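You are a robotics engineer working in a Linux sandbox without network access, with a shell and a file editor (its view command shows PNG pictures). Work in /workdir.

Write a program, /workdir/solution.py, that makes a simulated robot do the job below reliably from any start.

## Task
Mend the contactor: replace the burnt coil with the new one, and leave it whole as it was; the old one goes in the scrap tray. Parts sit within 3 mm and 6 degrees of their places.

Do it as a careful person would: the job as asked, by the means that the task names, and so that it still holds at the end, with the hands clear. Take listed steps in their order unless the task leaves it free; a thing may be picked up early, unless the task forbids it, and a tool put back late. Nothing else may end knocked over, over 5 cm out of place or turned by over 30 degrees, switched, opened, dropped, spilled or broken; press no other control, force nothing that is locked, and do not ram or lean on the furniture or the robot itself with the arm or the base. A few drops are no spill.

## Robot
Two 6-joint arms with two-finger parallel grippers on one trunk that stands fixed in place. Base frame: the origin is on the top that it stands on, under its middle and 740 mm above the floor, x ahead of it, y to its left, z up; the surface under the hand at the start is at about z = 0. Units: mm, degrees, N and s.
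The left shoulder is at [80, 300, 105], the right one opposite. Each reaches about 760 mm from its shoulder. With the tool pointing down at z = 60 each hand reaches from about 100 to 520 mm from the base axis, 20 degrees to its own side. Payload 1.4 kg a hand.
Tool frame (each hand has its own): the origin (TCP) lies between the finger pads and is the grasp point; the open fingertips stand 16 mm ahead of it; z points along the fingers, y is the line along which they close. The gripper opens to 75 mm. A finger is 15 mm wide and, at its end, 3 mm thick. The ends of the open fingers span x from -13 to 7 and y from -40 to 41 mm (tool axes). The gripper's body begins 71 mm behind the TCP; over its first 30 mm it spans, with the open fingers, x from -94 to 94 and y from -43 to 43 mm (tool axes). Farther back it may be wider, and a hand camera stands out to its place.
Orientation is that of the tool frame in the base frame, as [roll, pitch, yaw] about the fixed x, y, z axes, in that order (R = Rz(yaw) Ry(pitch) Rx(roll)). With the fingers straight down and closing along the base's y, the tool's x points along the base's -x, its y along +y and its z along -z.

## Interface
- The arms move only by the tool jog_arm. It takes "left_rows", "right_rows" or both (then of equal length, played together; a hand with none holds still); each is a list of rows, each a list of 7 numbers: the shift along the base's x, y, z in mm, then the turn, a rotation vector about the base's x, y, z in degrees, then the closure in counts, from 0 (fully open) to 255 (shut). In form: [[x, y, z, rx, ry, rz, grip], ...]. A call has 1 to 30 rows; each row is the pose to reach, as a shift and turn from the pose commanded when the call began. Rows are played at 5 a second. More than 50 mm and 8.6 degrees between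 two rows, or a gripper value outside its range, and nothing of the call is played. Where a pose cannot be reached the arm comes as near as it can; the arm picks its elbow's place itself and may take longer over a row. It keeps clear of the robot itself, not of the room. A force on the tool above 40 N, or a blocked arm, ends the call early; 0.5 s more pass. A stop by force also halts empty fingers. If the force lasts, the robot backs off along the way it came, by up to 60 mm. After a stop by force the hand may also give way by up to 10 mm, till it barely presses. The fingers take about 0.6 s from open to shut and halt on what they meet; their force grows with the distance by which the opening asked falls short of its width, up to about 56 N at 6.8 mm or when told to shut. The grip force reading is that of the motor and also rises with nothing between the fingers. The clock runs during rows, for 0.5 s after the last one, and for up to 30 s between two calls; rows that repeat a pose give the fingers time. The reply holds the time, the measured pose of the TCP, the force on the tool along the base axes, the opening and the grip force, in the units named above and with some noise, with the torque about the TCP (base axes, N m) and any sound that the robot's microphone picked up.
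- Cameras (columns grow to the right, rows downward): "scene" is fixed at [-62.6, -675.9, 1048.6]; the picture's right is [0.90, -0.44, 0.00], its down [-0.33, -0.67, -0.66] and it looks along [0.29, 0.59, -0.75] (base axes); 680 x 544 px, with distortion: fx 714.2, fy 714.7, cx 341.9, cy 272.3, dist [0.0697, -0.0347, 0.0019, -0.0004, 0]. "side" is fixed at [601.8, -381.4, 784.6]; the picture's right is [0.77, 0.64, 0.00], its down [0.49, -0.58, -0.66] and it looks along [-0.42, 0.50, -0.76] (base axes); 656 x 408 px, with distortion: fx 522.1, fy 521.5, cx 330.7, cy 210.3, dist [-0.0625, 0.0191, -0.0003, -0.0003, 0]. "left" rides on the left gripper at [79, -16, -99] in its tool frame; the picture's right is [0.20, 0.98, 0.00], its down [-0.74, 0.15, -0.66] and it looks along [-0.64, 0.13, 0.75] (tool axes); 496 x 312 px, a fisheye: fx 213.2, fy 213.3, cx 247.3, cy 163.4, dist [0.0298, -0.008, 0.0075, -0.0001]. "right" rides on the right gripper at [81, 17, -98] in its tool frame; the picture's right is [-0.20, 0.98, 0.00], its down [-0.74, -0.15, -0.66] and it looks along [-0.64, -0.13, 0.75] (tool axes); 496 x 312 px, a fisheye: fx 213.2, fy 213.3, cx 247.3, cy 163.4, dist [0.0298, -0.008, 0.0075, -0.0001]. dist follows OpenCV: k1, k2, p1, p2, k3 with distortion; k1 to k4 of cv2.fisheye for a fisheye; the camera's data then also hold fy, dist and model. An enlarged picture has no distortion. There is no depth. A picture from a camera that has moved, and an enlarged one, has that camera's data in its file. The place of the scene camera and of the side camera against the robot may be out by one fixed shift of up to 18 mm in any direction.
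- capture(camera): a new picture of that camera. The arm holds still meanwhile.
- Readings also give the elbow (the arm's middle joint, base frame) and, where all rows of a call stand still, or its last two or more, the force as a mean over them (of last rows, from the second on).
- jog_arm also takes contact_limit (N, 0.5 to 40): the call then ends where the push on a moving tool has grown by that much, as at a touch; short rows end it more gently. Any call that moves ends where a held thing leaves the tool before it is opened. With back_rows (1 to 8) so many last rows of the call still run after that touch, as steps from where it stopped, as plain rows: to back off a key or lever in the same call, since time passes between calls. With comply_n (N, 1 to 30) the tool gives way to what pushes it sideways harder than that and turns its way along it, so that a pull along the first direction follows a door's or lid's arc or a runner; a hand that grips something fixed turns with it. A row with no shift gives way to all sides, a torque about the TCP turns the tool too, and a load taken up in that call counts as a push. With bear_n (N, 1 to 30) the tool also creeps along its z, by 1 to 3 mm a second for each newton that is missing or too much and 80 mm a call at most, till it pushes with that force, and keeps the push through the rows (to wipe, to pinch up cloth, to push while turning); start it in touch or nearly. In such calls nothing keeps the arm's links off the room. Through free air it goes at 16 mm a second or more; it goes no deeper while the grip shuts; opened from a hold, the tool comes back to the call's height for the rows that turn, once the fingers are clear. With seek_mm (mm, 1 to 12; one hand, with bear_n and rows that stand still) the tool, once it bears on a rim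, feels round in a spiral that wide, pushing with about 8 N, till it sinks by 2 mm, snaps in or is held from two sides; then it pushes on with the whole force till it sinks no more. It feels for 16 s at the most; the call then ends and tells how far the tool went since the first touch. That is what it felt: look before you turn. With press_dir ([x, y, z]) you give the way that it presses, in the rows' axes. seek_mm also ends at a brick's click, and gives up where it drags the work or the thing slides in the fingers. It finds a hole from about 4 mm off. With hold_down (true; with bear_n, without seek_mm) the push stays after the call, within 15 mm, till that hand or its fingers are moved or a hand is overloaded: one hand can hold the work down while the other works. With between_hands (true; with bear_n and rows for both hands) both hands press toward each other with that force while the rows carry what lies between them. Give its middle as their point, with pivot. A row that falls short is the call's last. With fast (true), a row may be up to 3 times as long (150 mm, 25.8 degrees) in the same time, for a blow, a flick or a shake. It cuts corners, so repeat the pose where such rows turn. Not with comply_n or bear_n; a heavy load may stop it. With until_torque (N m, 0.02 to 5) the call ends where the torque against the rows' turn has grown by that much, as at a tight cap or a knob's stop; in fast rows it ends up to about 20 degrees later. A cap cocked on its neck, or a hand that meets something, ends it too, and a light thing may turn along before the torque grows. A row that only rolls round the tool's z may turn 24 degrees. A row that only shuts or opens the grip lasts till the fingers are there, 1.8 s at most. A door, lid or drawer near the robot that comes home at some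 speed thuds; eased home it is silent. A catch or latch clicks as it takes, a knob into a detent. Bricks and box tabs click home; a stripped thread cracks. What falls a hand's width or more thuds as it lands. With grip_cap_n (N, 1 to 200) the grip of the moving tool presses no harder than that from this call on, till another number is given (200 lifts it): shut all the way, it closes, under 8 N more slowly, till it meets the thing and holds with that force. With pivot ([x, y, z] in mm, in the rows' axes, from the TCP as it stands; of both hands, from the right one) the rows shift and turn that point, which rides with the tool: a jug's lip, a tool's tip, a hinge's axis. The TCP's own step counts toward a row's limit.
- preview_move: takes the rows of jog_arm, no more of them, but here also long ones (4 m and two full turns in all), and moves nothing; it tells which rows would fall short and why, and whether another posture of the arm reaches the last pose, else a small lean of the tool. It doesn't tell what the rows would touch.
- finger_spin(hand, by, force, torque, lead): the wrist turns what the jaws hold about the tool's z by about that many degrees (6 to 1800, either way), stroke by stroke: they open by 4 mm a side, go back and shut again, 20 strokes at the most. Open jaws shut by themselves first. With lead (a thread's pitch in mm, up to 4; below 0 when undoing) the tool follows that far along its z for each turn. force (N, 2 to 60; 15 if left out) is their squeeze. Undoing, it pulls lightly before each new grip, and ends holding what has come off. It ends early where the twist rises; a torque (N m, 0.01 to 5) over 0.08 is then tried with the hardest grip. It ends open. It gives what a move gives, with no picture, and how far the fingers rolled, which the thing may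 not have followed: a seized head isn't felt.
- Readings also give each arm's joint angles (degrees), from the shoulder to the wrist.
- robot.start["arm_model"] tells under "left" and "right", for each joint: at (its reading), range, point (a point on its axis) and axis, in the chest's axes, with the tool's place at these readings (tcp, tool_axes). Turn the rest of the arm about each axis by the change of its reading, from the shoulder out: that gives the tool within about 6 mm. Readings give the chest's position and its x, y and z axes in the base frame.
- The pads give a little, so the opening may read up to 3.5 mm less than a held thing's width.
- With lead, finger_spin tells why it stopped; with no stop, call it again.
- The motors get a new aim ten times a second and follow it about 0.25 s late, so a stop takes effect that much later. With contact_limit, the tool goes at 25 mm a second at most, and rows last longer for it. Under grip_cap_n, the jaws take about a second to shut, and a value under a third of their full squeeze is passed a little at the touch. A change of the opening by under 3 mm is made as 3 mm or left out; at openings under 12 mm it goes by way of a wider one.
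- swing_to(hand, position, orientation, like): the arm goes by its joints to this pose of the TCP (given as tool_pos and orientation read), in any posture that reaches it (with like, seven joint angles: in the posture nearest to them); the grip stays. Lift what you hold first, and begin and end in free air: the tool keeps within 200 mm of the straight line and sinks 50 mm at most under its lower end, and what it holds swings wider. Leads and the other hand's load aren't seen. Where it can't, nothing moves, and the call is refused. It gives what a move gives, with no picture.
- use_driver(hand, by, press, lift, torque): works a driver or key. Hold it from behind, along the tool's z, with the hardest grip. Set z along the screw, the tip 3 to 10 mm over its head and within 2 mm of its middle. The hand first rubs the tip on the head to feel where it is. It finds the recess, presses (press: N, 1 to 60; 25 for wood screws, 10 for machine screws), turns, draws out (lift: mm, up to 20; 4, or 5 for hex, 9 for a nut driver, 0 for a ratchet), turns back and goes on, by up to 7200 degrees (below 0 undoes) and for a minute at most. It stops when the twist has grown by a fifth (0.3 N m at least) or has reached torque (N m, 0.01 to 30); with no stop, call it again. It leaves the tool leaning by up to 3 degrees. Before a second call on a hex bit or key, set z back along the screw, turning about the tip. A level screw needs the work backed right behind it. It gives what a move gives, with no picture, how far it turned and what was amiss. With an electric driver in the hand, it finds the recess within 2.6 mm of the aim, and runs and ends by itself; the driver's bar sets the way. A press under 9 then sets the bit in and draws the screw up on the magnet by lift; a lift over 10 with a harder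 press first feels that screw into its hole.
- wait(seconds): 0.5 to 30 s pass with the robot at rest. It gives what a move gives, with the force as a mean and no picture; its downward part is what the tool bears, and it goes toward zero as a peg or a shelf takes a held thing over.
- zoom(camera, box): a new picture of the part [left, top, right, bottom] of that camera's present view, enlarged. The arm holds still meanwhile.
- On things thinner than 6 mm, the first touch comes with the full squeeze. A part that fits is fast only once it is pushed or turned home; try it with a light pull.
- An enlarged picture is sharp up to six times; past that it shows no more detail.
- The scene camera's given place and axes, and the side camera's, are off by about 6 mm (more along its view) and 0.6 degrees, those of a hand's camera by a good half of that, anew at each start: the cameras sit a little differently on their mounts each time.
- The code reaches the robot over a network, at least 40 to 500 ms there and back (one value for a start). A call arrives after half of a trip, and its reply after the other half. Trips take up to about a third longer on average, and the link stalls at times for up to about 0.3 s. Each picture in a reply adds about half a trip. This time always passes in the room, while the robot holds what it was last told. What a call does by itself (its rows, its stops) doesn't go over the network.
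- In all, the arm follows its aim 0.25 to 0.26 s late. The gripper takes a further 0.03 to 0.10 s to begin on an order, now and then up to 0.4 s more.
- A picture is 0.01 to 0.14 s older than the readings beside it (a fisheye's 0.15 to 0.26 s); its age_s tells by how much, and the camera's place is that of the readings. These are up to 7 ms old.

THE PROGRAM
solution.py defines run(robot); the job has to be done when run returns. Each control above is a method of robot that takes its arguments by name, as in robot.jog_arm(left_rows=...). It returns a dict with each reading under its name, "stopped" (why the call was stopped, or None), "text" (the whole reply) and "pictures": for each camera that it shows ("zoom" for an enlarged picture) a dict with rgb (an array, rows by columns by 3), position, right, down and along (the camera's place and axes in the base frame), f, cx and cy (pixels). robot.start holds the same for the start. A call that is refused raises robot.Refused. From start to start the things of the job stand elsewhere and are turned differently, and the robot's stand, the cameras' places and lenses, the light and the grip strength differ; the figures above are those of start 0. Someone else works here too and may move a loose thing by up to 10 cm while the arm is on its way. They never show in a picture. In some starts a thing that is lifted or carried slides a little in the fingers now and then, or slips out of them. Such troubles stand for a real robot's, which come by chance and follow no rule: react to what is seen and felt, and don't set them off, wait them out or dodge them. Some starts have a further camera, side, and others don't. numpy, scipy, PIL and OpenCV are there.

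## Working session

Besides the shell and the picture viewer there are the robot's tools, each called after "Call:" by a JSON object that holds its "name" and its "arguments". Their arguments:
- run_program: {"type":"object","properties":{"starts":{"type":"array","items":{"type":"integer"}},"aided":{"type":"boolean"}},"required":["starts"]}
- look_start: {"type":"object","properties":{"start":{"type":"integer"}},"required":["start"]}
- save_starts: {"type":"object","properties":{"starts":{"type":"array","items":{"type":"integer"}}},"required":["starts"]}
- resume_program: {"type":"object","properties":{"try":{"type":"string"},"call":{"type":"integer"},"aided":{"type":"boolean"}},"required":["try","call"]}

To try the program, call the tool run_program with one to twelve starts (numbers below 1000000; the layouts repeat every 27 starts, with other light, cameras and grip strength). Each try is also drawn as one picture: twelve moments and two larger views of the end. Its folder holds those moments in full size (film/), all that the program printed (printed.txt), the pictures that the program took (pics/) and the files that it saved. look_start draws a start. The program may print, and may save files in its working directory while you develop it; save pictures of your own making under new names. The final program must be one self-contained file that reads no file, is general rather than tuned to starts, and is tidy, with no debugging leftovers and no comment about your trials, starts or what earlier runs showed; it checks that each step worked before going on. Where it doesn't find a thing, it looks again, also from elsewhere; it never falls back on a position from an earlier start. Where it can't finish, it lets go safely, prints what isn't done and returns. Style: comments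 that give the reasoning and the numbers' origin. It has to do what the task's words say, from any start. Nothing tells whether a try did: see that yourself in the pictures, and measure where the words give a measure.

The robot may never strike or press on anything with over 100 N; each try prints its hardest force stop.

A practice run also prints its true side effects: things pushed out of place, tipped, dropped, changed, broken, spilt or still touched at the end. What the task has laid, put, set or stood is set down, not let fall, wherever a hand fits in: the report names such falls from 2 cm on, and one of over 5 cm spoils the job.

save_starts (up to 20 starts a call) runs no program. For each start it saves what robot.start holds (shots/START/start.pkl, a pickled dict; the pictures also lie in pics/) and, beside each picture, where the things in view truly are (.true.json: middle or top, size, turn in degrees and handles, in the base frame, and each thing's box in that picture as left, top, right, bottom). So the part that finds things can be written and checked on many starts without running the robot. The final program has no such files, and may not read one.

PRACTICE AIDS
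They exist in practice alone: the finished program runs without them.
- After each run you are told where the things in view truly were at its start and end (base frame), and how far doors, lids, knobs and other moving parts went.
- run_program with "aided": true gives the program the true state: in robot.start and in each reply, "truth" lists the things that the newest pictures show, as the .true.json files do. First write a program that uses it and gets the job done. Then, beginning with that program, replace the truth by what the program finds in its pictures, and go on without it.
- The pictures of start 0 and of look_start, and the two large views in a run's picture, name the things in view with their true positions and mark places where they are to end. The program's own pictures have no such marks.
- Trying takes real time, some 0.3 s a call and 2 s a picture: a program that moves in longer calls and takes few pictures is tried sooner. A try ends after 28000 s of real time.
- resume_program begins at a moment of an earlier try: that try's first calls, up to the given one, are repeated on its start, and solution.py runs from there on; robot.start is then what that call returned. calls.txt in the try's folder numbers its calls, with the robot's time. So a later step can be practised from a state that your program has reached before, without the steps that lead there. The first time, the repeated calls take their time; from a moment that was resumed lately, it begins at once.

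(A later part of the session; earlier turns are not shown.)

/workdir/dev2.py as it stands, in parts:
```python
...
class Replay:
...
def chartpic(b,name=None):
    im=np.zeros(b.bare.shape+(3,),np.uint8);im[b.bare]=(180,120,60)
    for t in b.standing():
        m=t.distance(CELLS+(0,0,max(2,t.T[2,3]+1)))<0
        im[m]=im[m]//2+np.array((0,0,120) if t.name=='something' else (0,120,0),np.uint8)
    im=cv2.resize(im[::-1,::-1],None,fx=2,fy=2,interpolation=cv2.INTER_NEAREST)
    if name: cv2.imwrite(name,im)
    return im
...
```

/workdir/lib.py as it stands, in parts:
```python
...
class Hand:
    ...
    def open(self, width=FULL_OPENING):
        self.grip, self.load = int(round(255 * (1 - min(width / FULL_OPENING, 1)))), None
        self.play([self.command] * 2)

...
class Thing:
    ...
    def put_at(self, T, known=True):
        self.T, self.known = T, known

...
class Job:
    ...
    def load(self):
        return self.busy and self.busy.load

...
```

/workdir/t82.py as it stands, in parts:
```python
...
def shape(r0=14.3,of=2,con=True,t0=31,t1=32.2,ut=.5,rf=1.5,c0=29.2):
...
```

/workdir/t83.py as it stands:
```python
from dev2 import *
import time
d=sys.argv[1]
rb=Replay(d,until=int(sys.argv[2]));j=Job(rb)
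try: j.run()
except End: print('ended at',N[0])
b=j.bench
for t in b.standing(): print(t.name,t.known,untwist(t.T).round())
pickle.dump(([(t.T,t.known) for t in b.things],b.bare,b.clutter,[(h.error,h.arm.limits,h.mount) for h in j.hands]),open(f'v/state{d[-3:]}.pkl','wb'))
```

```bash
cd /workdir && awk -F'[][]' '$2>=85 && $2<=330' runs/042_start150/log.txt | grep -v '    fit\|    gap\|nudge' | cut -c1-200 | head -170
```

```text
[88]   shut w 55.7
[89]   straight r to [342.1 -70.5  90.7] short [ 0.5  0.6  4.2  0.2 -0.2  0.1] F [ 0.7  0.4 -2.6] w 55.7
[90]   bear [0. 0. 6.] z 89.8 lean 0.4 F [-0.7 -0.7 -4.1] M [0.02, -0.01, -0.04]
[91]   straight r to [342.1 -70.5 178.7] short [ 2.2  1.5  7.8  1.  -1.5 -0.1] F [-0.1 -0.5 -2.1] w 55.7
[91]   pull_out True
[92] > put right table t=241.8
[92]   lacking 3
[93]   rise to 177.6 got 171.4 slack 26.4
[94]   lacking 3
[95]   rise to 184.5 got 178.8 slack 23.2
[96]   lacking 0
[96]   leaving table [382.  76.   0.   0.   0.  30.] q=[ 52.  31.  83.  35. 102.  19.] hold=[ -6.3   0.   60.   -0.2 -32.5   0.1]
[96]   route right n=31 top=194
[99]   carry True
[101] > set_down right  t=258.1
[102]   straight r to [376.4  72.8  68. ] short [ 2.4  2.8  5.6  0.7 -0.5 -0. ] F [-0.4 -0.6 -1.3] w 55.4
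[107]   lower 25.0 held=True z 1.6 F [-0.5 -1.2 -1.7]
[109]   rise to 116.7 got 116.9 slack 40.2
[110] > take carrier table t=274.4
[110]   taking right carrier q=[ 39.  17.  92.  58. 100.  39.] grasp=[ -5.   0.  36.   0. -15.   0.] w=40 (45, 30, 60)
[110]   in seat carrier True [ 0.  0.  0.  0.  0. -0.]
[110]   route right n=27 top=137
[114]   straight r to [344.2 -70.8 134.5] short [-0.1  0.4 -0.7  0.1  0.2 -0. ] F [-2.4 -1.4 -1.7] w 59.5
[115]   straight r to [344.2 -70.8  91.5] short [-1.9 -1.5 -1.7 -0.4  0.5 -0.1] F [ 0.1  0.1 -0.4] w 59.5
[115] > steer right carrier    t=287.6
[119]   shut w 39.7
[120]   straight r to [343.7 -70.5  98.2] short [ 0.6  0.9  1.8  0.2 -0.4  0.1] F [-2.7 -2.8 -2.1] w 39.7
[121]   straight r to [343.7 -70.5 121.2] short [ 0.7  0.5  1.4  0.4 -0.2 -0.1] F [ 0.8  1.3 -0.4] w 39.7
[121]   pull_out True
[122] > put right table t=299.4
[122]   lacking 0
[122]   leaving table [ 382. -404.    0.    0.    0.    0.] q=[-17.  13. 110.  42.  87. -16.] hold=[ -4.8   0.   37.   -0.4 -15.   -0.3]
[122]   route right n=42 top=132
[123] !! jog_arm stopped in row 12 (right hand): the held thing left the tool; the commanded pose is now the measured one []
[123] !! TROUBLE in carry: stopped in row 12 (right hand): the held thing left the tool; the commanded pose is now the measured one
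[123] > recover  t=304.4
[126]   rise to 150.4 got 153.1 slack 17.8
[126] > find carrier t=310.0
[126] > pick_out right carrier   t=310.0
[128] > take spring table t=310.0
[128]   taking right spring q=[39. 17. 97. 50. 93.  9.] grasp=[ -5.  -3.  22.   4. -15.  30.] w=30 (30, 25, 50)
[128]   in seat spring True [0. 0. 0. 0. 0. 0.]
[128]   route right n=11 top=149
[132]   straight r to [344.3 -73.7 100.2] short [-0.6 -0.6 -1.2 -0.4 -0.   0.1] F [-1.8 -1.3 -0.7] w 49.9
[133]   straight r to [344.3 -73.7  72.2] short [-0.1 -1.  -0.6 -0.1  0.  -0.1] F [ 1.5  1.3 -0.1] w 49.9
[133] > steer right spring    t=339.1
[138]   shut w 28.8
[139]   straight r to [345.  -73.9  77.1] short [-0.3 -0.1 -0.8 -0.1  0.2 -0. ] F [-0.9 -0.1 -1.1] w 28.8
[140]   straight r to [345.  -73.9  95.1] short [-0.8 -0.7 -2.2 -0.2  0.4 -0. ] F [-0.8 -1.9 -1.5] w 28.8
[140]   pull_out True
[141] > put right table t=355.9
[141]   lacking 0
[141]   leaving table [ 358. -452.    0.    0.    0.  -60.] q=[-26.  13. 113.  39.  91.   1.] hold=[ -4.8  -2.7  23.    3.8 -13.7  32.6]
[141]   route right n=47 top=113
[145]   carry True
[147] > set_down right  t=370.6
[148]   straight r to [ 353.6 -449.6   30.4] short [ 0.9 -0.3  0.8  0.   0.  -0.3] F [-1.2  0.6 -0.4] w 28.8
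[156]   lower 25.0 held=True z -0.6 F [-1.7  0.5 -0.8]
[158]   rise to 52.0 got 54.6 slack 24.7
[159] > take carrier table t=390.4
[159] None
[159] > shove carrier t=390.4
[159]   shoving left q=[ 52.  30.  94.   3.  87. -26.] at [ 413. -123.   56.] rise 40 by [-67.   0.   0.]
[159]   route right n=37 top=164
[160]   route left n=88 top=163
[165]   straight l to [ 412.8 -123.2   95.9] short [ 0.1  0.8 -4.8  0.6  0.6  0.1] F [-0.4  1.9  0.6] w 12.2
[166]   straight l to [ 412.8 -123.2   55.9] short [ 2.1 -1.   5.6 -0.4 -0.4 -0.1] F [ 2.2 -3.3  0.1] w 12.2
[167]   straight l to [ 345.8 -123.2   55.9] short [-3.8  2.8 -8.4  1.4  1.5 -0.7] F [0.1 1.9 0.5] w 11.8
[168]   straight l to [ 359.2 -123.2   55.9] short [ 0.2 -0.2  1.6 -0.2 -0.1 -0. ] F [ 0.6 -2.3 -0.6] w 12.2
[169]   rise to 100.7 got 104.2 slack 34.1
[169] > find carrier t=440.4
[169] > pick_out left carrier   t=440.4
[171]   route left n=87 top=164
[173]   route right n=75 top=191
[176] > pick_out right carrier    t=477.3
[178]   route right n=75 top=189
[179]   route left n=50 top=178
[182]   route left n=34 top=189
[185]   route left n=77 top=191
[186]   route right n=49 top=165
[189]   route right n=33 top=191
[192]   route right n=56 top=200
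[194] > pick_out right carrier    t=538.6
[195]   route right n=56 top=200
[197] > pick_out right carrier    t=545.2
[198]   route right n=33 top=188
[200] > pick_out right carrier    t=551.2
[201]   route right n=21 top=166
[202] > pick_out right carrier    t=557.8
[203]   route right n=44 top=201
[205] > pick_out right carrier    t=565.2
[207] > take carrier table t=565.2
[207] None
[207] > shove carrier t=565.2
[207]   shoving left q=[55. 36. 78. 25. 98. 46.] at [ 370. -157.   58.] rise 10 by [-58.  33.   0.]
[207]   route right n=46 top=200
[209]   route left n=83 top=164
[214]   straight l to [ 367.6 -157.    67.8] short [ 3.8 -3.4  0.1 -0.5 -0.2  0.1] F [-1.4  3.1 -0.4] w 12.2
[215]   straight l to [ 367.6 -157.    57.8] short [-0.3  0.2  0.4  0.  -0.1  0.1] F [-0.1  0.  -0.2] w 12.2
[216]   straight l to [ 309.5 -123.5   57.8] short [-5.   9.8 -9.3  2.5  1.3 -0.2] F [-0.2 -0.6  0.5] w 12.2
[217]   straight l to [ 321.1 -130.2   57.8] short [ 1.7  8.2 -8.9  2.1  0.3  0.8] F [-0.8  1.6  0.5] w 11.8
[217]   rise to 67.6 got 66.7 slack 36.6
[217] > find carrier t=629.9
[217] > pick_out left carrier   t=629.9
[220] > take carrier table t=629.9
[220]   taking left carrier q=[60. 33. 83. 35. 98. 61.] grasp=[ -6.   0.  35.   0. -20.   0.] w=40 (45, 50, 48)
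[220]   route left n=18 top=80
[223] > find carrier t=641.0
[223] > pick_out left carrier   t=641.0
[225] > take burnt coil tray t=641.0
[225]   taking right burnt coil q=[35. 30. 84. 65. 91. 36.] grasp=[-4.  0. 26.  0. -0.  0.] w=46 (35, 55, 66)
[225]   in seat burnt coil True [ 0.  0.  0.  0.  0. -0.]
[225]   route left n=91 top=162
[227]   route right n=69 top=163
[231]   straight r to [345.1 -71.   80.2] short [-0.5 -1.3 -0.7 -0.1  0.4  0.1] F [2.9 1.5 0.7] w 66.2
[232]   straight r to [345.1 -71.   47.2] short [-1.   1.  -0.7 -0.1  0.1 -0.2] F [0.7 0.8 0.1] w 66.2
[232] > steer right burnt coil    t=672.1
[240]   shut w 45.4
[241]   straight r to [345.1 -71.2  53.2] short [-0.2  0.2  2.  -0.  -0.1  0.1] F [ 0.1  1.3 -0.3] w 45.4
[242]   straight r to [345.1 -71.2 101.2] short [ 0.3  1.   8.1  0.6 -0.9 -0.2] F [-0.6 -0.6 -1.2] w 45.4
[242]   pull_out True
[243] > put right tray t=691.9
[243]   lacking 3
[244]   rise to 99.4 got 98.1 slack 9.6
[245]   lacking 0
[245]   leaving tray [ 316. -212.    4.    0.    0.   30.] q=[ 20.  14. 111.  56.  90. -10.] hold=[-3.5 -0.1 26.3  1.2  1.3  0.6]
[245]   route right n=30 top=116
[248]   carry True
[249] > put right tray t=703.6
[249]   lacking 0
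[249]   leaving table [142.  28.   0.   0.   0.  60.] q=[74. 26. 94. 60. 88. 13.] hold=[-3.4 -0.2 26.1  1.3  1.3  0.6]
[249]   route right n=42 top=110
[253]   carry True
[255] > set_down right  t=728.7
[256]   straight r to [140.5  25.   34. ] short [ 1.9  2.1  0.8  0.5 -0.1 -0.3] F [ 1.1  0.2 -1.7] w 45.4
[263]   lower 25.0 held=True z 0.8 F [-0.9 -0.4 -0.6]
[265]   rise to 61.9 got 63.1 slack 17.5
[266] > take burnt coil tray t=747.6
[266]   taking left burnt coil q=[ 71.  13. 112.  52.  90.  42.] grasp=[  0.   4.  26.  -0.  -0. -90.] w=38 (35, 15, 58)
[266]   route right n=94 top=164
[268]   route left n=93 top=161
[272]   straight l to [136.8  24.8  60.6] short [-1.4  0.8 -1.6  0.4  0.2 -0.3] F [ 1.  -1.6  1.9] w 57.9
[273]   straight l to [136.8  24.8  27.6] short [ 0.7  1.4  0.7  0.1  0.  -0. ] F [-0.4 -0.3 -1. ] w 57.9
[273] > steer left burnt coil    t=802.8
[279]   shut w 37.4
[280]   straight l to [136.4  24.4  33.3] short [ 0.3 -0.9  2.  -0.6 -0.2  0.1] F [ 1.6 -2.6 -0.4] w 37.4
[281]   straight l to [136.4  24.4  41.3] short [ 1.  -1.5  2.2 -0.7 -0.3 -0.1] F [-0.7  0.5 -0.4] w 37.4
[281]   pull_out True
[282] > put left tray t=816.4
[282]   lacking 0
[282]   leaving table [334. 220.   0.   0.   0.  60.] q=[ 19.  13. 112.  52.  90. -11.] hold=[ -0.    4.1  25.9   0.2  -0.6 -90.4]
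[282]   route left n=47 top=102
[286]   carry True
[288] > set_down left  t=840.6
[289]   straight l to [330.4 222.   33.9] short [-2.1  1.4  1.   0.1  0.2  0.1] F [ 1.4  1.  -1.9] w 37.4
[297]   lower 25.0 held=True z -1.3 F [-0.2 -0.4 -1. ]
[299]   rise to 59.8 got 60.1 slack 25.4
[300] > take burnt coil tray t=860.6
[300]   taking left burnt coil q=[ 19.  13. 113.  51.  90. -10.] grasp=[  0.   4.  26.  -0.  -0. -90.] w=38 (35, 15, 58)
[300]   route left n=3 top=60
[304]   straight l to [330.9 222.8  58.8] short [-0.   0.4 -0.1  0.1 -0.1  0.1] F [ 0.8 -0.2 -0.5] w 57.6
[305]   straight l to [330.9 222.8  25.8] short [ 0.1  0.3 -1.   0.2 -0.  -0.1] F [-1.9  0.1  0.3] w 57.6
[305] > steer left burnt coil    t=890.9
[311]   shut w 37.4
[312]   straight l to [330.4 223.   31.7] short [-0.6 -0.1  1.6  0.  -0.   0.1] F [-0.1  0.3 -0.2] w 37.4
[313]   straight l to [330.4 223.   39.7] short [ 0.4 -0.7  0.8  0.  -0.  -0.1] F [ 0.2 -0.2 -1.2] w 37.4
[313]   pull_out True
[314] > put left tray t=905.8
[314]   lacking 0
[314]   leaving table [358. 220.   0.   0.   0.  90.] q=[ 14.  18. 106.  54.  89.  14.] hold=[ -0.    5.1  26.6  -0.1   0.6 -90. ]
```

View /workdir/runs/042_start150/film.png

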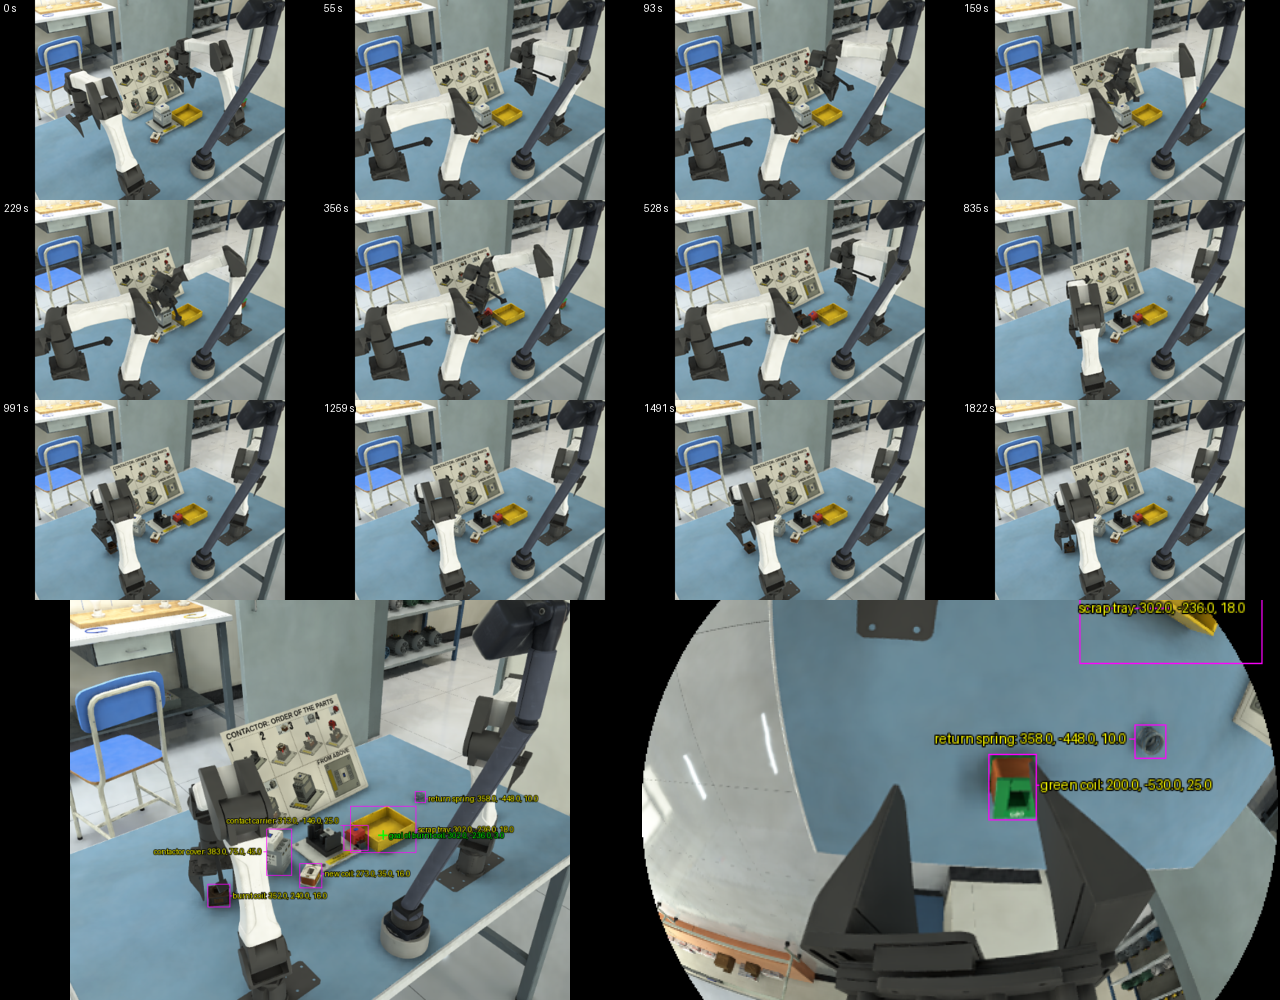

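```bash
cd /workdir && awk -F'[][]' '$2>=243 && $2<=250' runs/042_start150/log.txt | cut -c1-200; cat t84.py; time python3 t83.py runs/042_start150 250
```

```text
[243]     fit OLD_COIL q=0.84 n=594 f=459 d=[-0.1 -0.3 -0.1 -0.2 -0.3 -0. ]
[243]     fit BASE q=0.98 n=1075 f=459 d=[-0.9 -0.1  0.5 -0.   0.1  0.1]
[243] > put right tray t=691.9
[243]   lacking 3
[244]   rise to 99.4 got 98.1 slack 9.6
[245]     fit OLD_COIL q=0.84 n=597 f=461 d=[ 0.1 -0.1 -0.1 -0.1 -0.1 -0. ]
[245]     fit BASE q=0.97 n=1096 f=461 d=[-0.2 -0.3 -0.2 -0.   0.1 -0. ]
[245]   lacking 0
[245]   leaving tray [ 316. -212.    4.    0.    0.   30.] q=[ 20.  14. 111.  56.  90. -10.] hold=[-3.5 -0.1 26.3  1.2  1.3  0.6]
[245]   route right n=30 top=116
[247]     fit OLD_COIL q=0.84 n=592 f=508 d=[-0.1  0.   0.3 -0.1 -0.  -0.1]
[248]   carry True
[249]     fit OLD_COIL q=0.86 n=595 f=477 d=[ 0.  -0.1 -0.2  0.   0.1 -0. ]
[249]     fit TRAY q=0.57 n=313 f=477 d=[-5.6 16.6  0.5  0.4 -0.2 -2.7]
[249]     gap 18.68 -0.29
[249] > put right tray t=703.6
[249]   lacking 0
[249]   leaving table [142.  28.   0.   0.   0.  60.] q=[74. 26. 94. 60. 88. 13.] hold=[-3.4 -0.2 26.1  1.3  1.3  0.6]
[249]   route right n=42 top=110
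from dev2 import *
import time
def state(n):
    j=Job(Replay(f'runs/039_start{n}'));b=j.bench
    th,b.bare,b.clutter,hs=pickle.load(open(f'v/state{n}.pkl','rb'))
    for t,(T,k) in zip(b.things,th): t.put_at(T,k or T is not None)
    for h,(e,l,m) in zip(j.hands,hs): h.error,h.arm.limits,h.mount=e,l,m
    return j
def solve(j,part,place):
    out=[]
    for n in range(3):
        t=time.time();g=j.planner.taking(part,place,j.beside(part));t=time.time()-t
        if g: out.append(f'grip {g[0].name} {g[1].name} ({t:.0f}s)');break
        t2=time.time();s=j.planner.shoving(part);t2=time.time()-t2
        if not s: out.append(f'HOPELESS ({t:.0f}+{t2:.0f}s) ways {len(list(j.planner.ways_out(part)))}');break
        out.append(f'shove {s[0].name} {s[3][:2,3].round()} q={s[0].joints_for(s[1]).round()} ({t:.0f}+{t2:.0f}s)');part.T=s[3]@part.T
    return out
if __name__=='__main__':
    j=state(139);b=j.bench
    b.tray.T=shift(13,-5,0)@b.tray.T@spin(0,0,-8)
    for h in (62,-118):
        b.old.put_at(shift(427,-237,0)@b.old.grounded(spin(0,0,h+90)@spin(90,0,0)))
        print(b.clearance(apply(b.old.T,b.old.skin),b.old).min(),b.old.T[:3,2].round(2),solve(j,b.old,'tray'))
    j=state(123);b=j.bench
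    for h in (0,45,90,135):
        b.cover.put_at(shift(118,37,0)@spin(0,0,h)@b.cover.rests[1])
        print(b.clearance(apply(b.cover.T,b.cover.skin),b.cover).min(),solve(j,b.cover,'seat'))
ended at 250
base True [349. -71.   0.   0.   0.  -1.]
scrap tray True [ 302. -218.   -0.   -0.   -1.   89.]
leaflet True [ 588. -183.    0.    0.    0.    3.]
robot True [-2.  4.  0.  0.  0.  0.]
new coil True [271.  39.   1.   0.   0.  31.]
spring True [ 355. -451.   -1.   -1.    0.  -31.]
carrier True [ 311. -147.    0.   -0.    1.   -1.]
cover True [381.  74.   1.   0.  -0.  30.]
something True [0. 0. 0. 0. 0. 0.]
something True [0. 0. 0. 0. 0. 0.]
real	2m13.603s
user	3m20.183s
sys	0m0.595s
```

```bash
cd /workdir && cat src/e_hand.py src/d_kinematics.py
```

```text
# ----------------------------------------------------------------------------------------------
# A hand. Its readings are off by up to a centimetre and some degrees, so every sight of a known
# thing feeds a Kalman filter that holds the errors of the arm's foot, its joints and its tool.
# ----------------------------------------------------------------------------------------------

ERROR_SPREAD = np.r_[4, 4, 4, 1, 1, 1, [2] * 6, 3, 3, 3, 2, 2, 2]  # foot, joints, tool: 2 to 6 degrees in all
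PLAY = 0.12  # degrees of backlash in a joint, which no reading shows
# Degrees by which each joint's command lies beyond it when it has turned down, and up (from the readings).
# The shoulder's friction grows with its load; its figures hold with the tool 330 mm out.
FRICTION = np.array([(-0.4, -1.0, -0.7, -0.45, -0.45, -0.4), (0.4, 0.55, 0.4, 0.45, 0.5, 0.45)])
STIFFNESS = np.array([70, 65, 70, 15, 15, 15])  # N m a radian: the force readings against the joints' lag
SEARCH = (6, 6, 5, 7, 7, 8)  # mm and degrees: how near a sliding match comes, however free the thing is
SHOULDER = np.eye(6)[1]
FULL_OPENING = 75.0
NARROW = 12  # mm; opened no more than this, the fingers hide least


class Trouble(Exception):
    """A step did not go as planned; the caller looks afresh and tries again."""


def aimed(position, pitch=0.0, yaw=0.0):
    """The tool pointing down, then pitched forward and turned about the vertical."""
    return shift(*position) @ spin(0, 0, yaw) @ spin(0, 180 - pitch, 0)


class Hand:
    def __init__(self, robot, name, side):
        self.robot, self.name, self.side = robot, name, side
        self.arm = Kinematics(robot.start, name)
        # The elbow is straight at about 15 degrees; past 131 the hand can meet its own arm (preview_move tells so).
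        self.arm.limits[2] = 28, 131
        self.note(robot.start)
        self.command, self.grip = self.read, 0
        self.lens = WideView(robot.start["pictures"][name])
        self.listed_mount = self.mount = inv(self.read) @ self.lens.T
        self.error, self.doubt, self.q_seen = np.zeros(18), np.diag(ERROR_SPREAD ** 2.0), self.q
        self.friction = FRICTION
        self.mat = np.array(MAT, float)  # the mat's colour to this camera
        self.load, self.hold = None, None  # the part that it holds, and that part's pose in the tool's frame

    def note(self, reply):
        turn = Rotation.from_euler("xyz", reply[self.name + "_orientation"], degrees=True)
        self.read = pose(turn.as_matrix(), reply[self.name + "_tool_pos"])
        self.q = self.arm.joints(self.read)
        self.width = reply[self.name + "_grip_width"]
        self.force = np.array(reply[self.name + "_contact_force"])

    # -- where it truly is

    def tool_at(self, q, error=None):
        error = self.error if error is None else error
        return twist(error[:6]) @ self.arm.forward(q + error[6:12]) @ twist(error[12:])

    def joints_for(self, tools):
        return self.arm.joints(inv(twist(self.error[:6])) @ tools @ inv(twist(self.error[12:]))) - self.error[6:12]

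    def slack(self, q):
        """Degrees to the nearest joint limit; negative where out of reach."""
        return np.minimum(q - self.arm.limits[:, 0], self.arm.limits[:, 1] - q).min(-1)

    def within_limits(self, q, spare=1):
        """At its limit the wrist stops, and the tool pitches forward instead."""
        return np.clip(q, self.arm.limits[:, 0] + spare, self.arm.limits[:, 1] - spare)

    @property
    def tool(self):
        return self.tool_at(self.q)

    @property
    def camera(self):
        return self.tool @ self.mount

    @property
    def skin(self):
        """Points on the fingers and the load, in the tool's frame."""
        fingers = finger_points(round(self.width))[::2]
        return np.vstack([fingers, apply(self.hold, self.load.skin)]) if self.load else fingers

    # -- seeing

    def zoom(self, points):
        """An enlarged view of these points of the room, no finer than the shapes are known: 4 pixels a mm."""
        X = apply(inv(self.camera), points)
        picture = self.robot.zoom(camera=self.name, box=self.lens.box_for(X))["pictures"]["zoom"]
        return self.placed(View(picture, np.clip(4 * X[:, 2].mean() / picture["f"], 0.3, 1)))

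    def faces(self, point):
        return bool(self.lens.shows(apply(inv(self.camera), point)))

    def capture(self):
        view = self.placed(WideView(self.robot.capture(camera=self.name)["pictures"][self.name]))
        colours = view.smooth[:view.rgb.shape[0] // 2].reshape(-1, 3)  # the near half, where the mat prevails
        bluish = colours[(colours[:, 2] > 1.2 * colours[:, 0]) & (colours[:, 2] > 50)]
        if len(bluish) > 0.15 * len(colours):
            self.mat = np.median(bluish, axis=0)
        return view

    def placed(self, view):
        """Takes the reading that comes with a picture, and gives the picture its true place."""
        self.read = view.T @ inv(self.listed_mount)
        self.q = self.arm.joints(self.read)
        # What the filter leaves out (backlash, flex) grows with the way that a joint has gone.
        way = np.abs(self.q - self.q_seen)
        self.doubt[6:12, 6:12] += np.diag(PLAY ** 2 + (0.012 * way) ** 2)
        view.T, self.q_seen = self.camera, self.q
        return view

    def find_mount(self):
        """The camera sits about 4 mm and 0.4 degrees off its listed place; the open fingers show where.

        Anything may lie behind them, so nothing is asked of it but that it is lighter than they are.
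        """
        fingers, behind = finger_shape(self.width), Shape([block(both(2000), both(2000), (500, 501), WHITE)], step=1000)
        view = self.zoom(apply(self.tool, fingers.points))
        fit = Fit(view, fingers, inv(self.listed_mount), [4, 4, 4, 0.4, 0.4, 0.4], [(behind, np.eye(4))],
                  about=self.listed_mount, wide=2)
        if fit.quality > CERTAIN:
            self.mount = inv(fit.T)
        return fit.quality > CERTAIN

    def in_front(self):
        """Fingers and load, as they stand before the camera."""
        scene = [(finger_shape(round(self.width)), inv(self.mount))]
        return scene + ([(self.load.shape, inv(self.mount) @ self.hold)] if self.load else [])

    def measure(self, view, shape, T, freedom, others, seen=None):
        """Fits a shape that should stand at T, give or take its freedom (six spreads, in the room's axes).

        The search begins where it should appear, or where it was `seen` before the camera a moment ago.
        """
        about = inv(T) @ shift(*apply(T, shape.middle))
        guess = inv(self.camera) @ T
        cameras = [self.tool_at(self.q, self.error + step) @ self.mount for step in 0.01 * np.eye(18)]
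        J = np.array([untwist(inv(camera @ guess @ about) @ T @ about) for camera in cameras]).T / 0.01
        spread, searched = (J @ self.doubt @ J.T + np.diag(np.square(free))
                            for free in (freedom, np.minimum(freedom, SEARCH)))
        scene = self.in_front() + [(other, inv(self.camera) @ place) for other, place in others]
        far = np.sqrt(np.trace(searched[:3, :3])) > 4
        fit = Fit(view, shape, guess if seen is None else seen, np.linalg.cholesky(searched), scene, about, 1 + far)
        gain = self.doubt @ J.T @ np.linalg.inv(spread)
        fit.error = self.error + gain @ untwist(inv(guess @ about) @ fit.T @ about)
        fit.doubt = self.doubt - gain @ (spread - np.linalg.inv(np.linalg.inv(spread) + fit.information)) @ gain.T
        fit.place = self.tool_at(self.q, fit.error) @ self.mount @ fit.T
        return fit

    def believe(self, fit):
        self.error, self.doubt = fit.error, (fit.doubt + fit.doubt.T) / 2

    def anchor(self, move):
        """Moves the hand's idea of the room along the table, and leaves that much open till the next sight."""
        self.error[:6] = untwist(move @ twist(self.error[:6]))
        self.doubt[:6, :6] += np.diag(np.square([15, 15, 0, 0, 0, 2]))

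    # -- moving

    def play(self, poses, **options):
        """Sends these poses (as the readings count them) as rows. Returns why it was stopped, if it was."""
        steps = np.vstack([line(a, b, 45, 8) for a, b in zip([self.command, *poses], poses)])
        for first in range(0, len(steps), 30):
            batch = steps[first:first + 30]
            rows = [[*map(float, between(self.command, T)), self.grip] for T in batch]
            self.reply = self.robot.jog_arm(**{self.name + "_rows": rows}, **options)
            self.note(self.reply)
            stop = self.reply["stopped"] or ("out of reach" if "out of reach" in self.reply["text"] else None)
            self.command = self.read if stop else batch[-1]
            # A joint's reading is off by some degrees, so its end may come sooner than the model says.
            for joint in set(re.findall(r"joint ([1-6]) at its end", self.reply["text"])):
                self.arm.limits[int(joint) - 1] += 4, -4
            if stop:
                return stop
        return None

    def loading(self, q):
        """The factor on each joint's friction in these postures."""
        out = np.linalg.norm((self.arm.forward(q)[..., :3, 3] - self.arm.points[0])[..., :2], axis=-1)
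        return 1 + np.multiply.outer(np.maximum(out / 330, 0.5) - 1, SHOULDER)

    def driven(self, q, sense=0):
        """What to command so that the joints, turning in this sense, come to q.

        With no sense a joint rests in the middle of its dead band, where it does not creep.
        """
        low, high = self.friction
        return self.arm.forward(q + self.loading(q) * (high + low + sense * (high - low)) / 2)

    def follow(self, path, pace, free=True):
        """Goes through these joint angles at `pace` mm a row, and rests. A free move tells about the friction."""
        corners = np.vstack([self.q, path])
        tools = self.arm.forward(corners)
        way = np.r_[0, np.cumsum([max(size(d[:3]), 4 * size(d[3:]), 1e-6) for d in map(between, tools, tools[1:])])]
        count = int(np.ceil(1.3 * way[-1] / pace))
        k = np.arange(count + 1) / count
        eased = way[-1] * (k - 0.12 * np.sin(2 * np.pi * k))
        rows = np.array([np.interp(eased, way, joint) for joint in corners.T]).T
        sense = np.sign(np.diff(rows, axis=0)) * (np.ptp(corners, axis=0) > 0.07)
        led = self.driven(rows[1:], sense)
        stop = self.play([*led, led[-1], led[-1], self.driven(rows[-1])])
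        if stop:
            raise Trouble(stop)
        if free:
            self.learn(rows[0], rows[-1], sense[-1])

    def learn(self, start, aim, sense):
        """Half of a joint's miss is chance, half is friction. One that has not moved needs more than its miss."""
        miss = aim - self.q
        if miss[3] > 1.5 and self.q[3] > self.arm.limits[3, 1] - 10:  # that is not friction but the wrist's end
            self.arm.limits[3, 1] = self.q[3]
            return
        stuck = (sense * (self.q - start) < 0.3 * sense * (aim - start)) & (sense * miss > 0.12)
        telling = (sense != 0) | (np.abs(miss) > 0.3)
        change = np.where(stuck, miss + 0.12 * sense, 0.5 * miss * telling) / self.loading(aim)
        low, high = np.clip(self.friction + change * np.array([sense <= 0, sense >= 0]), -3, 3)
        self.friction = np.array([np.where(sense > 0, np.minimum(low, high - 0.4), low),
                                  np.where(sense < 0, np.maximum(high, low + 0.4), high)])
        if np.abs(self.friction).max() > 2.9:  # friction alone stays under 2 degrees
            raise Trouble("something is in the hand's way")

    def straight(self, goal, pace=8.0, free=True):
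        """Goes along a straight line to a true pose; returns by how much it fell short."""
        path = self.joints_for(line(self.tool, goal))
        if self.slack(path).min() < min(self.slack(self.q), 0) - 4:
            raise Trouble("out of reach")
        self.follow(self.within_limits(path, -1), pace, free)
        return between(self.tool, goal)

    def rise(self, height):
        """Goes straight up to this height. With the wrist at its limit, it pitches forward about its load's foot."""
        foot = (self.tool @ self.hold if self.load else self.tool)[:3, 3]
        axis = np.cross(level(foot - self.arm.points[0]), UP)
        pitched = np.array([turned(self.tool, foot, pitch * axis) for pitch in np.arange(0, 20, 0.25)])
        steps = [self.joints_for(raised(pitched, lift)) for lift in np.arange(3, height - self.tool[2, 3] + 2, 3)]
        path = [q[self.slack(q) > 1][0] for q in steps if self.slack(q).max() > 1]
        if path:
            self.follow(path, pace=6, free=False)

    def nudge(self, goal, point):
        """A small move that must be exact at this point of the room; repeated while the readings say that it helps.

        Each joint that moves comes to rest some 0.15 degrees off by chance. So only those are moved that
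        leave the least error to be expected, with height and tilt counting less than the place.
        """
        weight = 1 / np.array([0.4, 0.4, 1.2, 1.0, 1.0, 0.7])

        def change(T):
            return weight * untwist(shift(*-point) @ T @ inv(self.tool) @ shift(*point))

        def outcome(joints):
            step = np.linalg.lstsq(J * joints, wanted, rcond=1e-6)[0]
            return size(wanted - J @ step) ** 2 + size(0.15 * J * joints) ** 2, list(step)
        if size(change(goal) / weight) > 9:
            self.straight(goal, pace=5)
        for attempt in range(4):
            J, wanted = np.array([change(T) for T in self.tool_at(self.q + 0.01 * np.eye(6))]).T / 0.01, change(goal)
            expected, step = min(outcome(joints) for joints in product((0, 1), repeat=6) if any(joints))
            if attempt and expected > size(wanted) ** 2 - 1.5 or size(wanted / weight) > 12:
                break
            self.follow([self.q + step], pace=4)

    def lower(self, most, push=10):
        """Lets the tool down by `most` mm, or till it is held back by `push` mm (0.7 N each); returns whether it was.

        Near the table the shoulder alone moves it about straight down, and more evenly than several joints would.
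        """
        q, top = self.q, self.tool[2, 3]
        step = SHOULDER / (top - self.tool_at(q + SHOULDER)[2, 3])
        for depth in np.arange(3, most + push + 4, 3):
            stop = self.play([self.driven(q + depth * step, SHOULDER)] * 2)
            if stop:
                raise Trouble(stop)
            sunk = top - self.tool[2, 3]
            if sunk > most or depth - sunk > push:
                break
        self.relax()
        return sunk <= most

    def leads(self, force):
        """By how much the joints' commands must run ahead for this force (a vector) and nothing else.

        A command that merely lies beyond the tool also twists it, which jams a part in its guides.
        """
        lever = np.degrees(self.tool_at(self.q + 0.01 * np.eye(6))[:, :3, 3] - self.tool[:3, 3]) / 0.01 / 1000
        return np.degrees(lever @ force / STIFFNESS)

    def bear(self, force):
        """Pulls or pushes with this force. Returns why it was stopped, if it was."""
        return self.play([self.driven(self.q + self.leads(force))] * 2)

    def pull_out(self, height):
        """Lifts the load by this much; returns False if it sticks. A tight part needs up to 25 N.

        While it sticks, arm and pads stretch by 0.17 mm a newton; once it is free, the tool jumps by 0.8 or more.
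        """
        start = self.tool
        self.straight(raised(start, 7), pace=4, free=False)
        for force in range(6, 39, 3):
            if self.tool[2, 3] > start[2, 3] + 2 + force / 4:
                return self.straight(raised(start, height), pace=6, free=False)[2] < 20
            stop = self.bear(min(force, 33) * UP)  # the arm stops itself at 40 N
            if stop:
                raise Trouble(stop)
        return False

    def feel_round(self):
        """Bears down with 4 N and goes round a spiral, out to 3 mm and back, so that a part on a rim drops in."""
        turn = np.linspace(0, 3.5, 50)
        radius = np.minimum(turn, 6 * (3.5 - turn))
        tools = [shift(r * np.cos(a), r * np.sin(a), 0) @ self.tool for r, a in zip(radius, 2 * np.pi * turn)]
        self.follow(self.joints_for(np.array(tools)) + self.leads(-4 * UP), pace=2, free=False)
        self.relax()

    def relax(self):
        """Takes the command back to where the tool is, so that it no longer pushes."""
        self.play([self.driven(self.q)])

    def open(self, width=FULL_OPENING):
        self.grip, self.load = int(round(255 * (1 - min(width / FULL_OPENING, 1)))), None
        self.play([self.command] * 2)

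    def shut(self, force):
        self.grip = 255
        self.play([self.command] * 6, grip_cap_n=force)


# ----------------------------------------------------------------------------------------------
# An arm: a turntable, three parallel joints and a two-joint wrist, so it can be solved in closed form.
# ----------------------------------------------------------------------------------------------

def signed_angle(a, b, axis):
    """The turn about the axis that takes a towards b (radians); any of them may be an array of vectors."""
    along = (a * axis).sum(-1) * (b * axis).sum(-1)
    return np.arctan2((np.cross(a, b) * axis).sum(-1), (a * b).sum(-1) - along)


def rotations(axis, angle):
    return Rotation.from_rotvec(axis * angle[:, None]).as_matrix()


class Kinematics:
    """Joint angles and tool poses in the base frame; one of them or an array at a time."""

    def __init__(self, start, name):
        model, chest = start["arm_model"][name], np.array(start["chest position"])
        real = np.linalg.norm(model["axis"], axis=1) > 0.5  # one of the seven listed joints is a blank
        self.at, self.limits = np.array(model["at"])[real], np.array(model["range"])[real]
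        self.points, axes = np.array(model["point"])[real] + chest, np.array(model["axis"])[real]
        self.axes = axes / np.linalg.norm(axes, axis=1)[:, None]
        self.tool = pose(Rotation.from_matrix(np.array(model["tool_axes"]).T).as_matrix(), model["tcp"] + chest)
        # The last two axes meet in the wrist's middle, which lies in the arm's upright plane.
        self.wrist = self.points[5] + self.axes[5] * (self.axes[5] @ (self.points[4] - self.points[5]))
        self.points[4] = self.wrist
        self.normal = self.axes[1]
        self.outward = np.cross(self.normal, UP)

    def links(self, q):
        """How each of the six links has moved from where the model lists it."""
        T, moves = np.eye(4), []
        for point, axis, angle in zip(self.points, self.axes, np.radians(np.atleast_2d(q) - self.at).T):
            step = np.tile(np.eye(4), (len(angle), 1, 1))
            step[:, :3, :3] = rotations(axis, angle)
            step[:, :3, 3] = point - step[:, :3, :3] @ point
            T = T @ step
            moves.append(T)
        return moves

    def forward(self, q):
        return (self.links(q)[-1] @ self.tool).reshape(np.shape(q)[:-1] + (4, 4))

    def joints(self, tools):
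        """Joint angles; too far gives a straight elbow. Two more rounds take out what the model's rounding leaves."""
        aims = wanted = np.reshape(tools, (-1, 4, 4))
        for _ in range(2):
            aims = aims @ inv(self.forward(self.solve(aims))) @ wanted
        return self.solve(aims).reshape(np.shape(tools)[:-2] + (6,))

    def solve(self, tools):
        foot = self.points[0]
        R = tools[:, :3, :3] @ self.tool[:3, :3].T
        wrist = tools[:, :3, 3] + R @ (self.wrist - self.tool[:3, 3])
        swing = signed_angle(self.wrist - foot, wrist - foot, UP)
        back = rotations(UP, -swing)
        R, planar = back @ R, np.einsum("nij,nj->ni", back, wrist - foot) + foot
        roll_axis = R @ self.axes[5]
        tip = signed_angle(self.axes[5], roll_axis, self.normal)
        tipped = rotations(self.normal, tip)
        yaw_axis = tipped @ self.axes[4]
        yaw = signed_angle(tipped @ self.axes[5], roll_axis, yaw_axis)
        roll = signed_angle(rotations(yaw_axis, yaw) @ tipped @ self.axes[4], R @ self.axes[4], roll_axis)

        def flat(v):
            """In the arm's plane, as a complex number whose angle grows with the parallel joints."""
            return v @ self.outward - 1j * v[..., 2]
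        upper, fore = flat(self.points[2] - self.points[1]), flat(self.points[3] - self.points[2])
        reach = flat(planar - tipped @ (self.wrist - self.points[3]) - self.points[1])
        bend = (abs(reach) ** 2 - abs(upper) ** 2 - abs(fore) ** 2) / (2 * abs(upper) * abs(fore))
        elbow = np.arccos(np.clip(bend, -1, 1)) - np.angle(fore / upper)
        shoulder = np.angle(reach / (upper + fore * np.exp(1j * elbow)))
        return self.at + np.degrees(np.c_[swing * self.axes[0, 2], shoulder, elbow, tip - shoulder - elbow, yaw, roll])
```

```bash
cd /workdir && cat > t89.py <<'E'
from dev2 import *
def state(n,run='042'):
    j=Job(Replay(f'runs/{run}_start{n}'));b=j.bench
    th,b.bare,b.clutter,hs=pickle.load(open(f'v/state{n}.pkl','rb'))
    for t,(T,k) in zip(b.things,th): t.put_at(T,k or T is not None)
    for h,(e,l,m) in zip(j.hands,hs): h.error,h.arm.limits,h.mount=e,l,m
    return j
if __name__=='__main__':
    j=state(150);b=j.bench
    for c in b.clutter: print(c.shape.low,c.shape.high)
    chartpic(b,'v/a.png')
E
python3 t89.py; grep -h "fit TRAY" runs/042_start1*/log.txt | awk '{print $4}' | sort | uniq -c; awk -F'[][]' '$2>=166 && $2<=224' runs/042_start150/log.txt | grep "fit" | awk '{k=$1" "$3; if(!(k in m)||$4>m[k]){m[k]=$4;l[k]=$0}} END{for(k in l)print l[k]}' | sort -t'[' -k2 -n | cut -c1-140
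```

```text
[ 160. -602.    0.] [ 252. -490.   55.]
[ 220. -322.    0.] [ 332. -162.   55.]
      2 q=0.31
      2 q=0.54
      1 q=0.57
      2 q=0.68
      1 q=0.91
      1 q=0.93
      2 q=0.95
      2 q=0.96
      9 q=0.97
      4 q=0.98
     20 q=0.99
     44 q=1.00
[170]     fit CARRIER q=0.49 n=344 f=187 d=[-6.   2.6  4.2 -0.8  0.8 14.4]
[171]     fit CARRIER q=0.71 n=170 f=187 d=[  8.3  13.1   3.2  18.9 -13.1  26.3]
[176]     fit BASE q=0.87 n=1393 f=944 d=[-0.3 -0.9  0.2 -0.2  0.1 -0. ]
[177]     fit CARRIER q=0.46 n=365 f=449 d=[  7.2   1.1   2.3   0.2  -0.5 -16.8]
[178]     fit CARRIER q=0.44 n=593 f=449 d=[  1.8  -4.5   2.7   5.  -15.8  -0.7]
[181]     fit BASE q=0.84 n=1226 f=762 d=[-1.3  4.   0.   0.1  0.3  0.1]
[184]     fit BASE q=0.90 n=1316 f=714 d=[ 0.5 -1.7 -0.4 -0.1  0.1 -0. ]
[188]     fit BASE q=0.91 n=1168 f=798 d=[-0.4 -0.8 -1.5 -0.   0.3 -0.2]
[191]     fit BASE q=0.85 n=1412 f=954 d=[ 1.1  0.3  1.6  0.1 -0.2 -0. ]
[194]     fit BASE q=0.90 n=1381 f=882 d=[-1.6  0.6  0.8  0.2  0.1  0.1]
[195]     fit CARRIER q=0.36 n=344 f=800 d=[ 0.7  4.7 -0.5  0.  -0.3 -1. ]
[197]     fit BASE q=0.86 n=1421 f=941 d=[ 0.6  0.2  0.1 -0.1 -0.1 -0. ]
[198]     fit CARRIER q=0.37 n=286 f=738 d=[-16.8  -1.    1.6   0.2   0.3  14.5]
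[200]     fit BASE q=0.90 n=1153 f=803 d=[-0.9  0.4 -1.4 -0.   0.1  0. ]
[203]     fit CARRIER q=0.23 n=385 f=702 d=[-3.  -2.3  1.5 -0.   0.3 -6. ]
[205]     fit BASE q=0.91 n=1387 f=891 d=[ 0.4 -0.7  0.9  0.1 -0.2  0. ]
[206]     fit CARRIER q=0.58 n=451 f=812 d=[  8.1  -7.1 -10.4  -2.6 -15.4   2.5]
[207]     fit CARRIER q=0.66 n=444 f=1287 d=[-1.1 -2.2 -0.   4.4  0.7  0.6]
[213]     fit CARRIER q=0.71 n=379 f=411 d=[-6.2 -4.3  2.3 -0.6  0.5  1. ]
[218]     fit CARRIER q=0.56 n=339 f=172 d=[ 3.2 22.8 -2.1 -0.3 -0.2  5.4]
[219]     fit CARRIER q=0.78 n=338 f=172 d=[ 24.   12.7   1.7  10.5 -18.9  -3.4]
[220]     fit CARRIER q=0.86 n=299 f=533 d=[-0.1  0.   0.   0.   0.   0.1]
[223]     fit CARRIER q=0.35 n=300 f=635 d=[-6.9 -9.  -1.7  3.7  1.  -0.2]
[224]     fit CARRIER q=0.78 n=331 f=286 d=[ 2.   2.4 -1.   0.1  0.3 -0.7]
```

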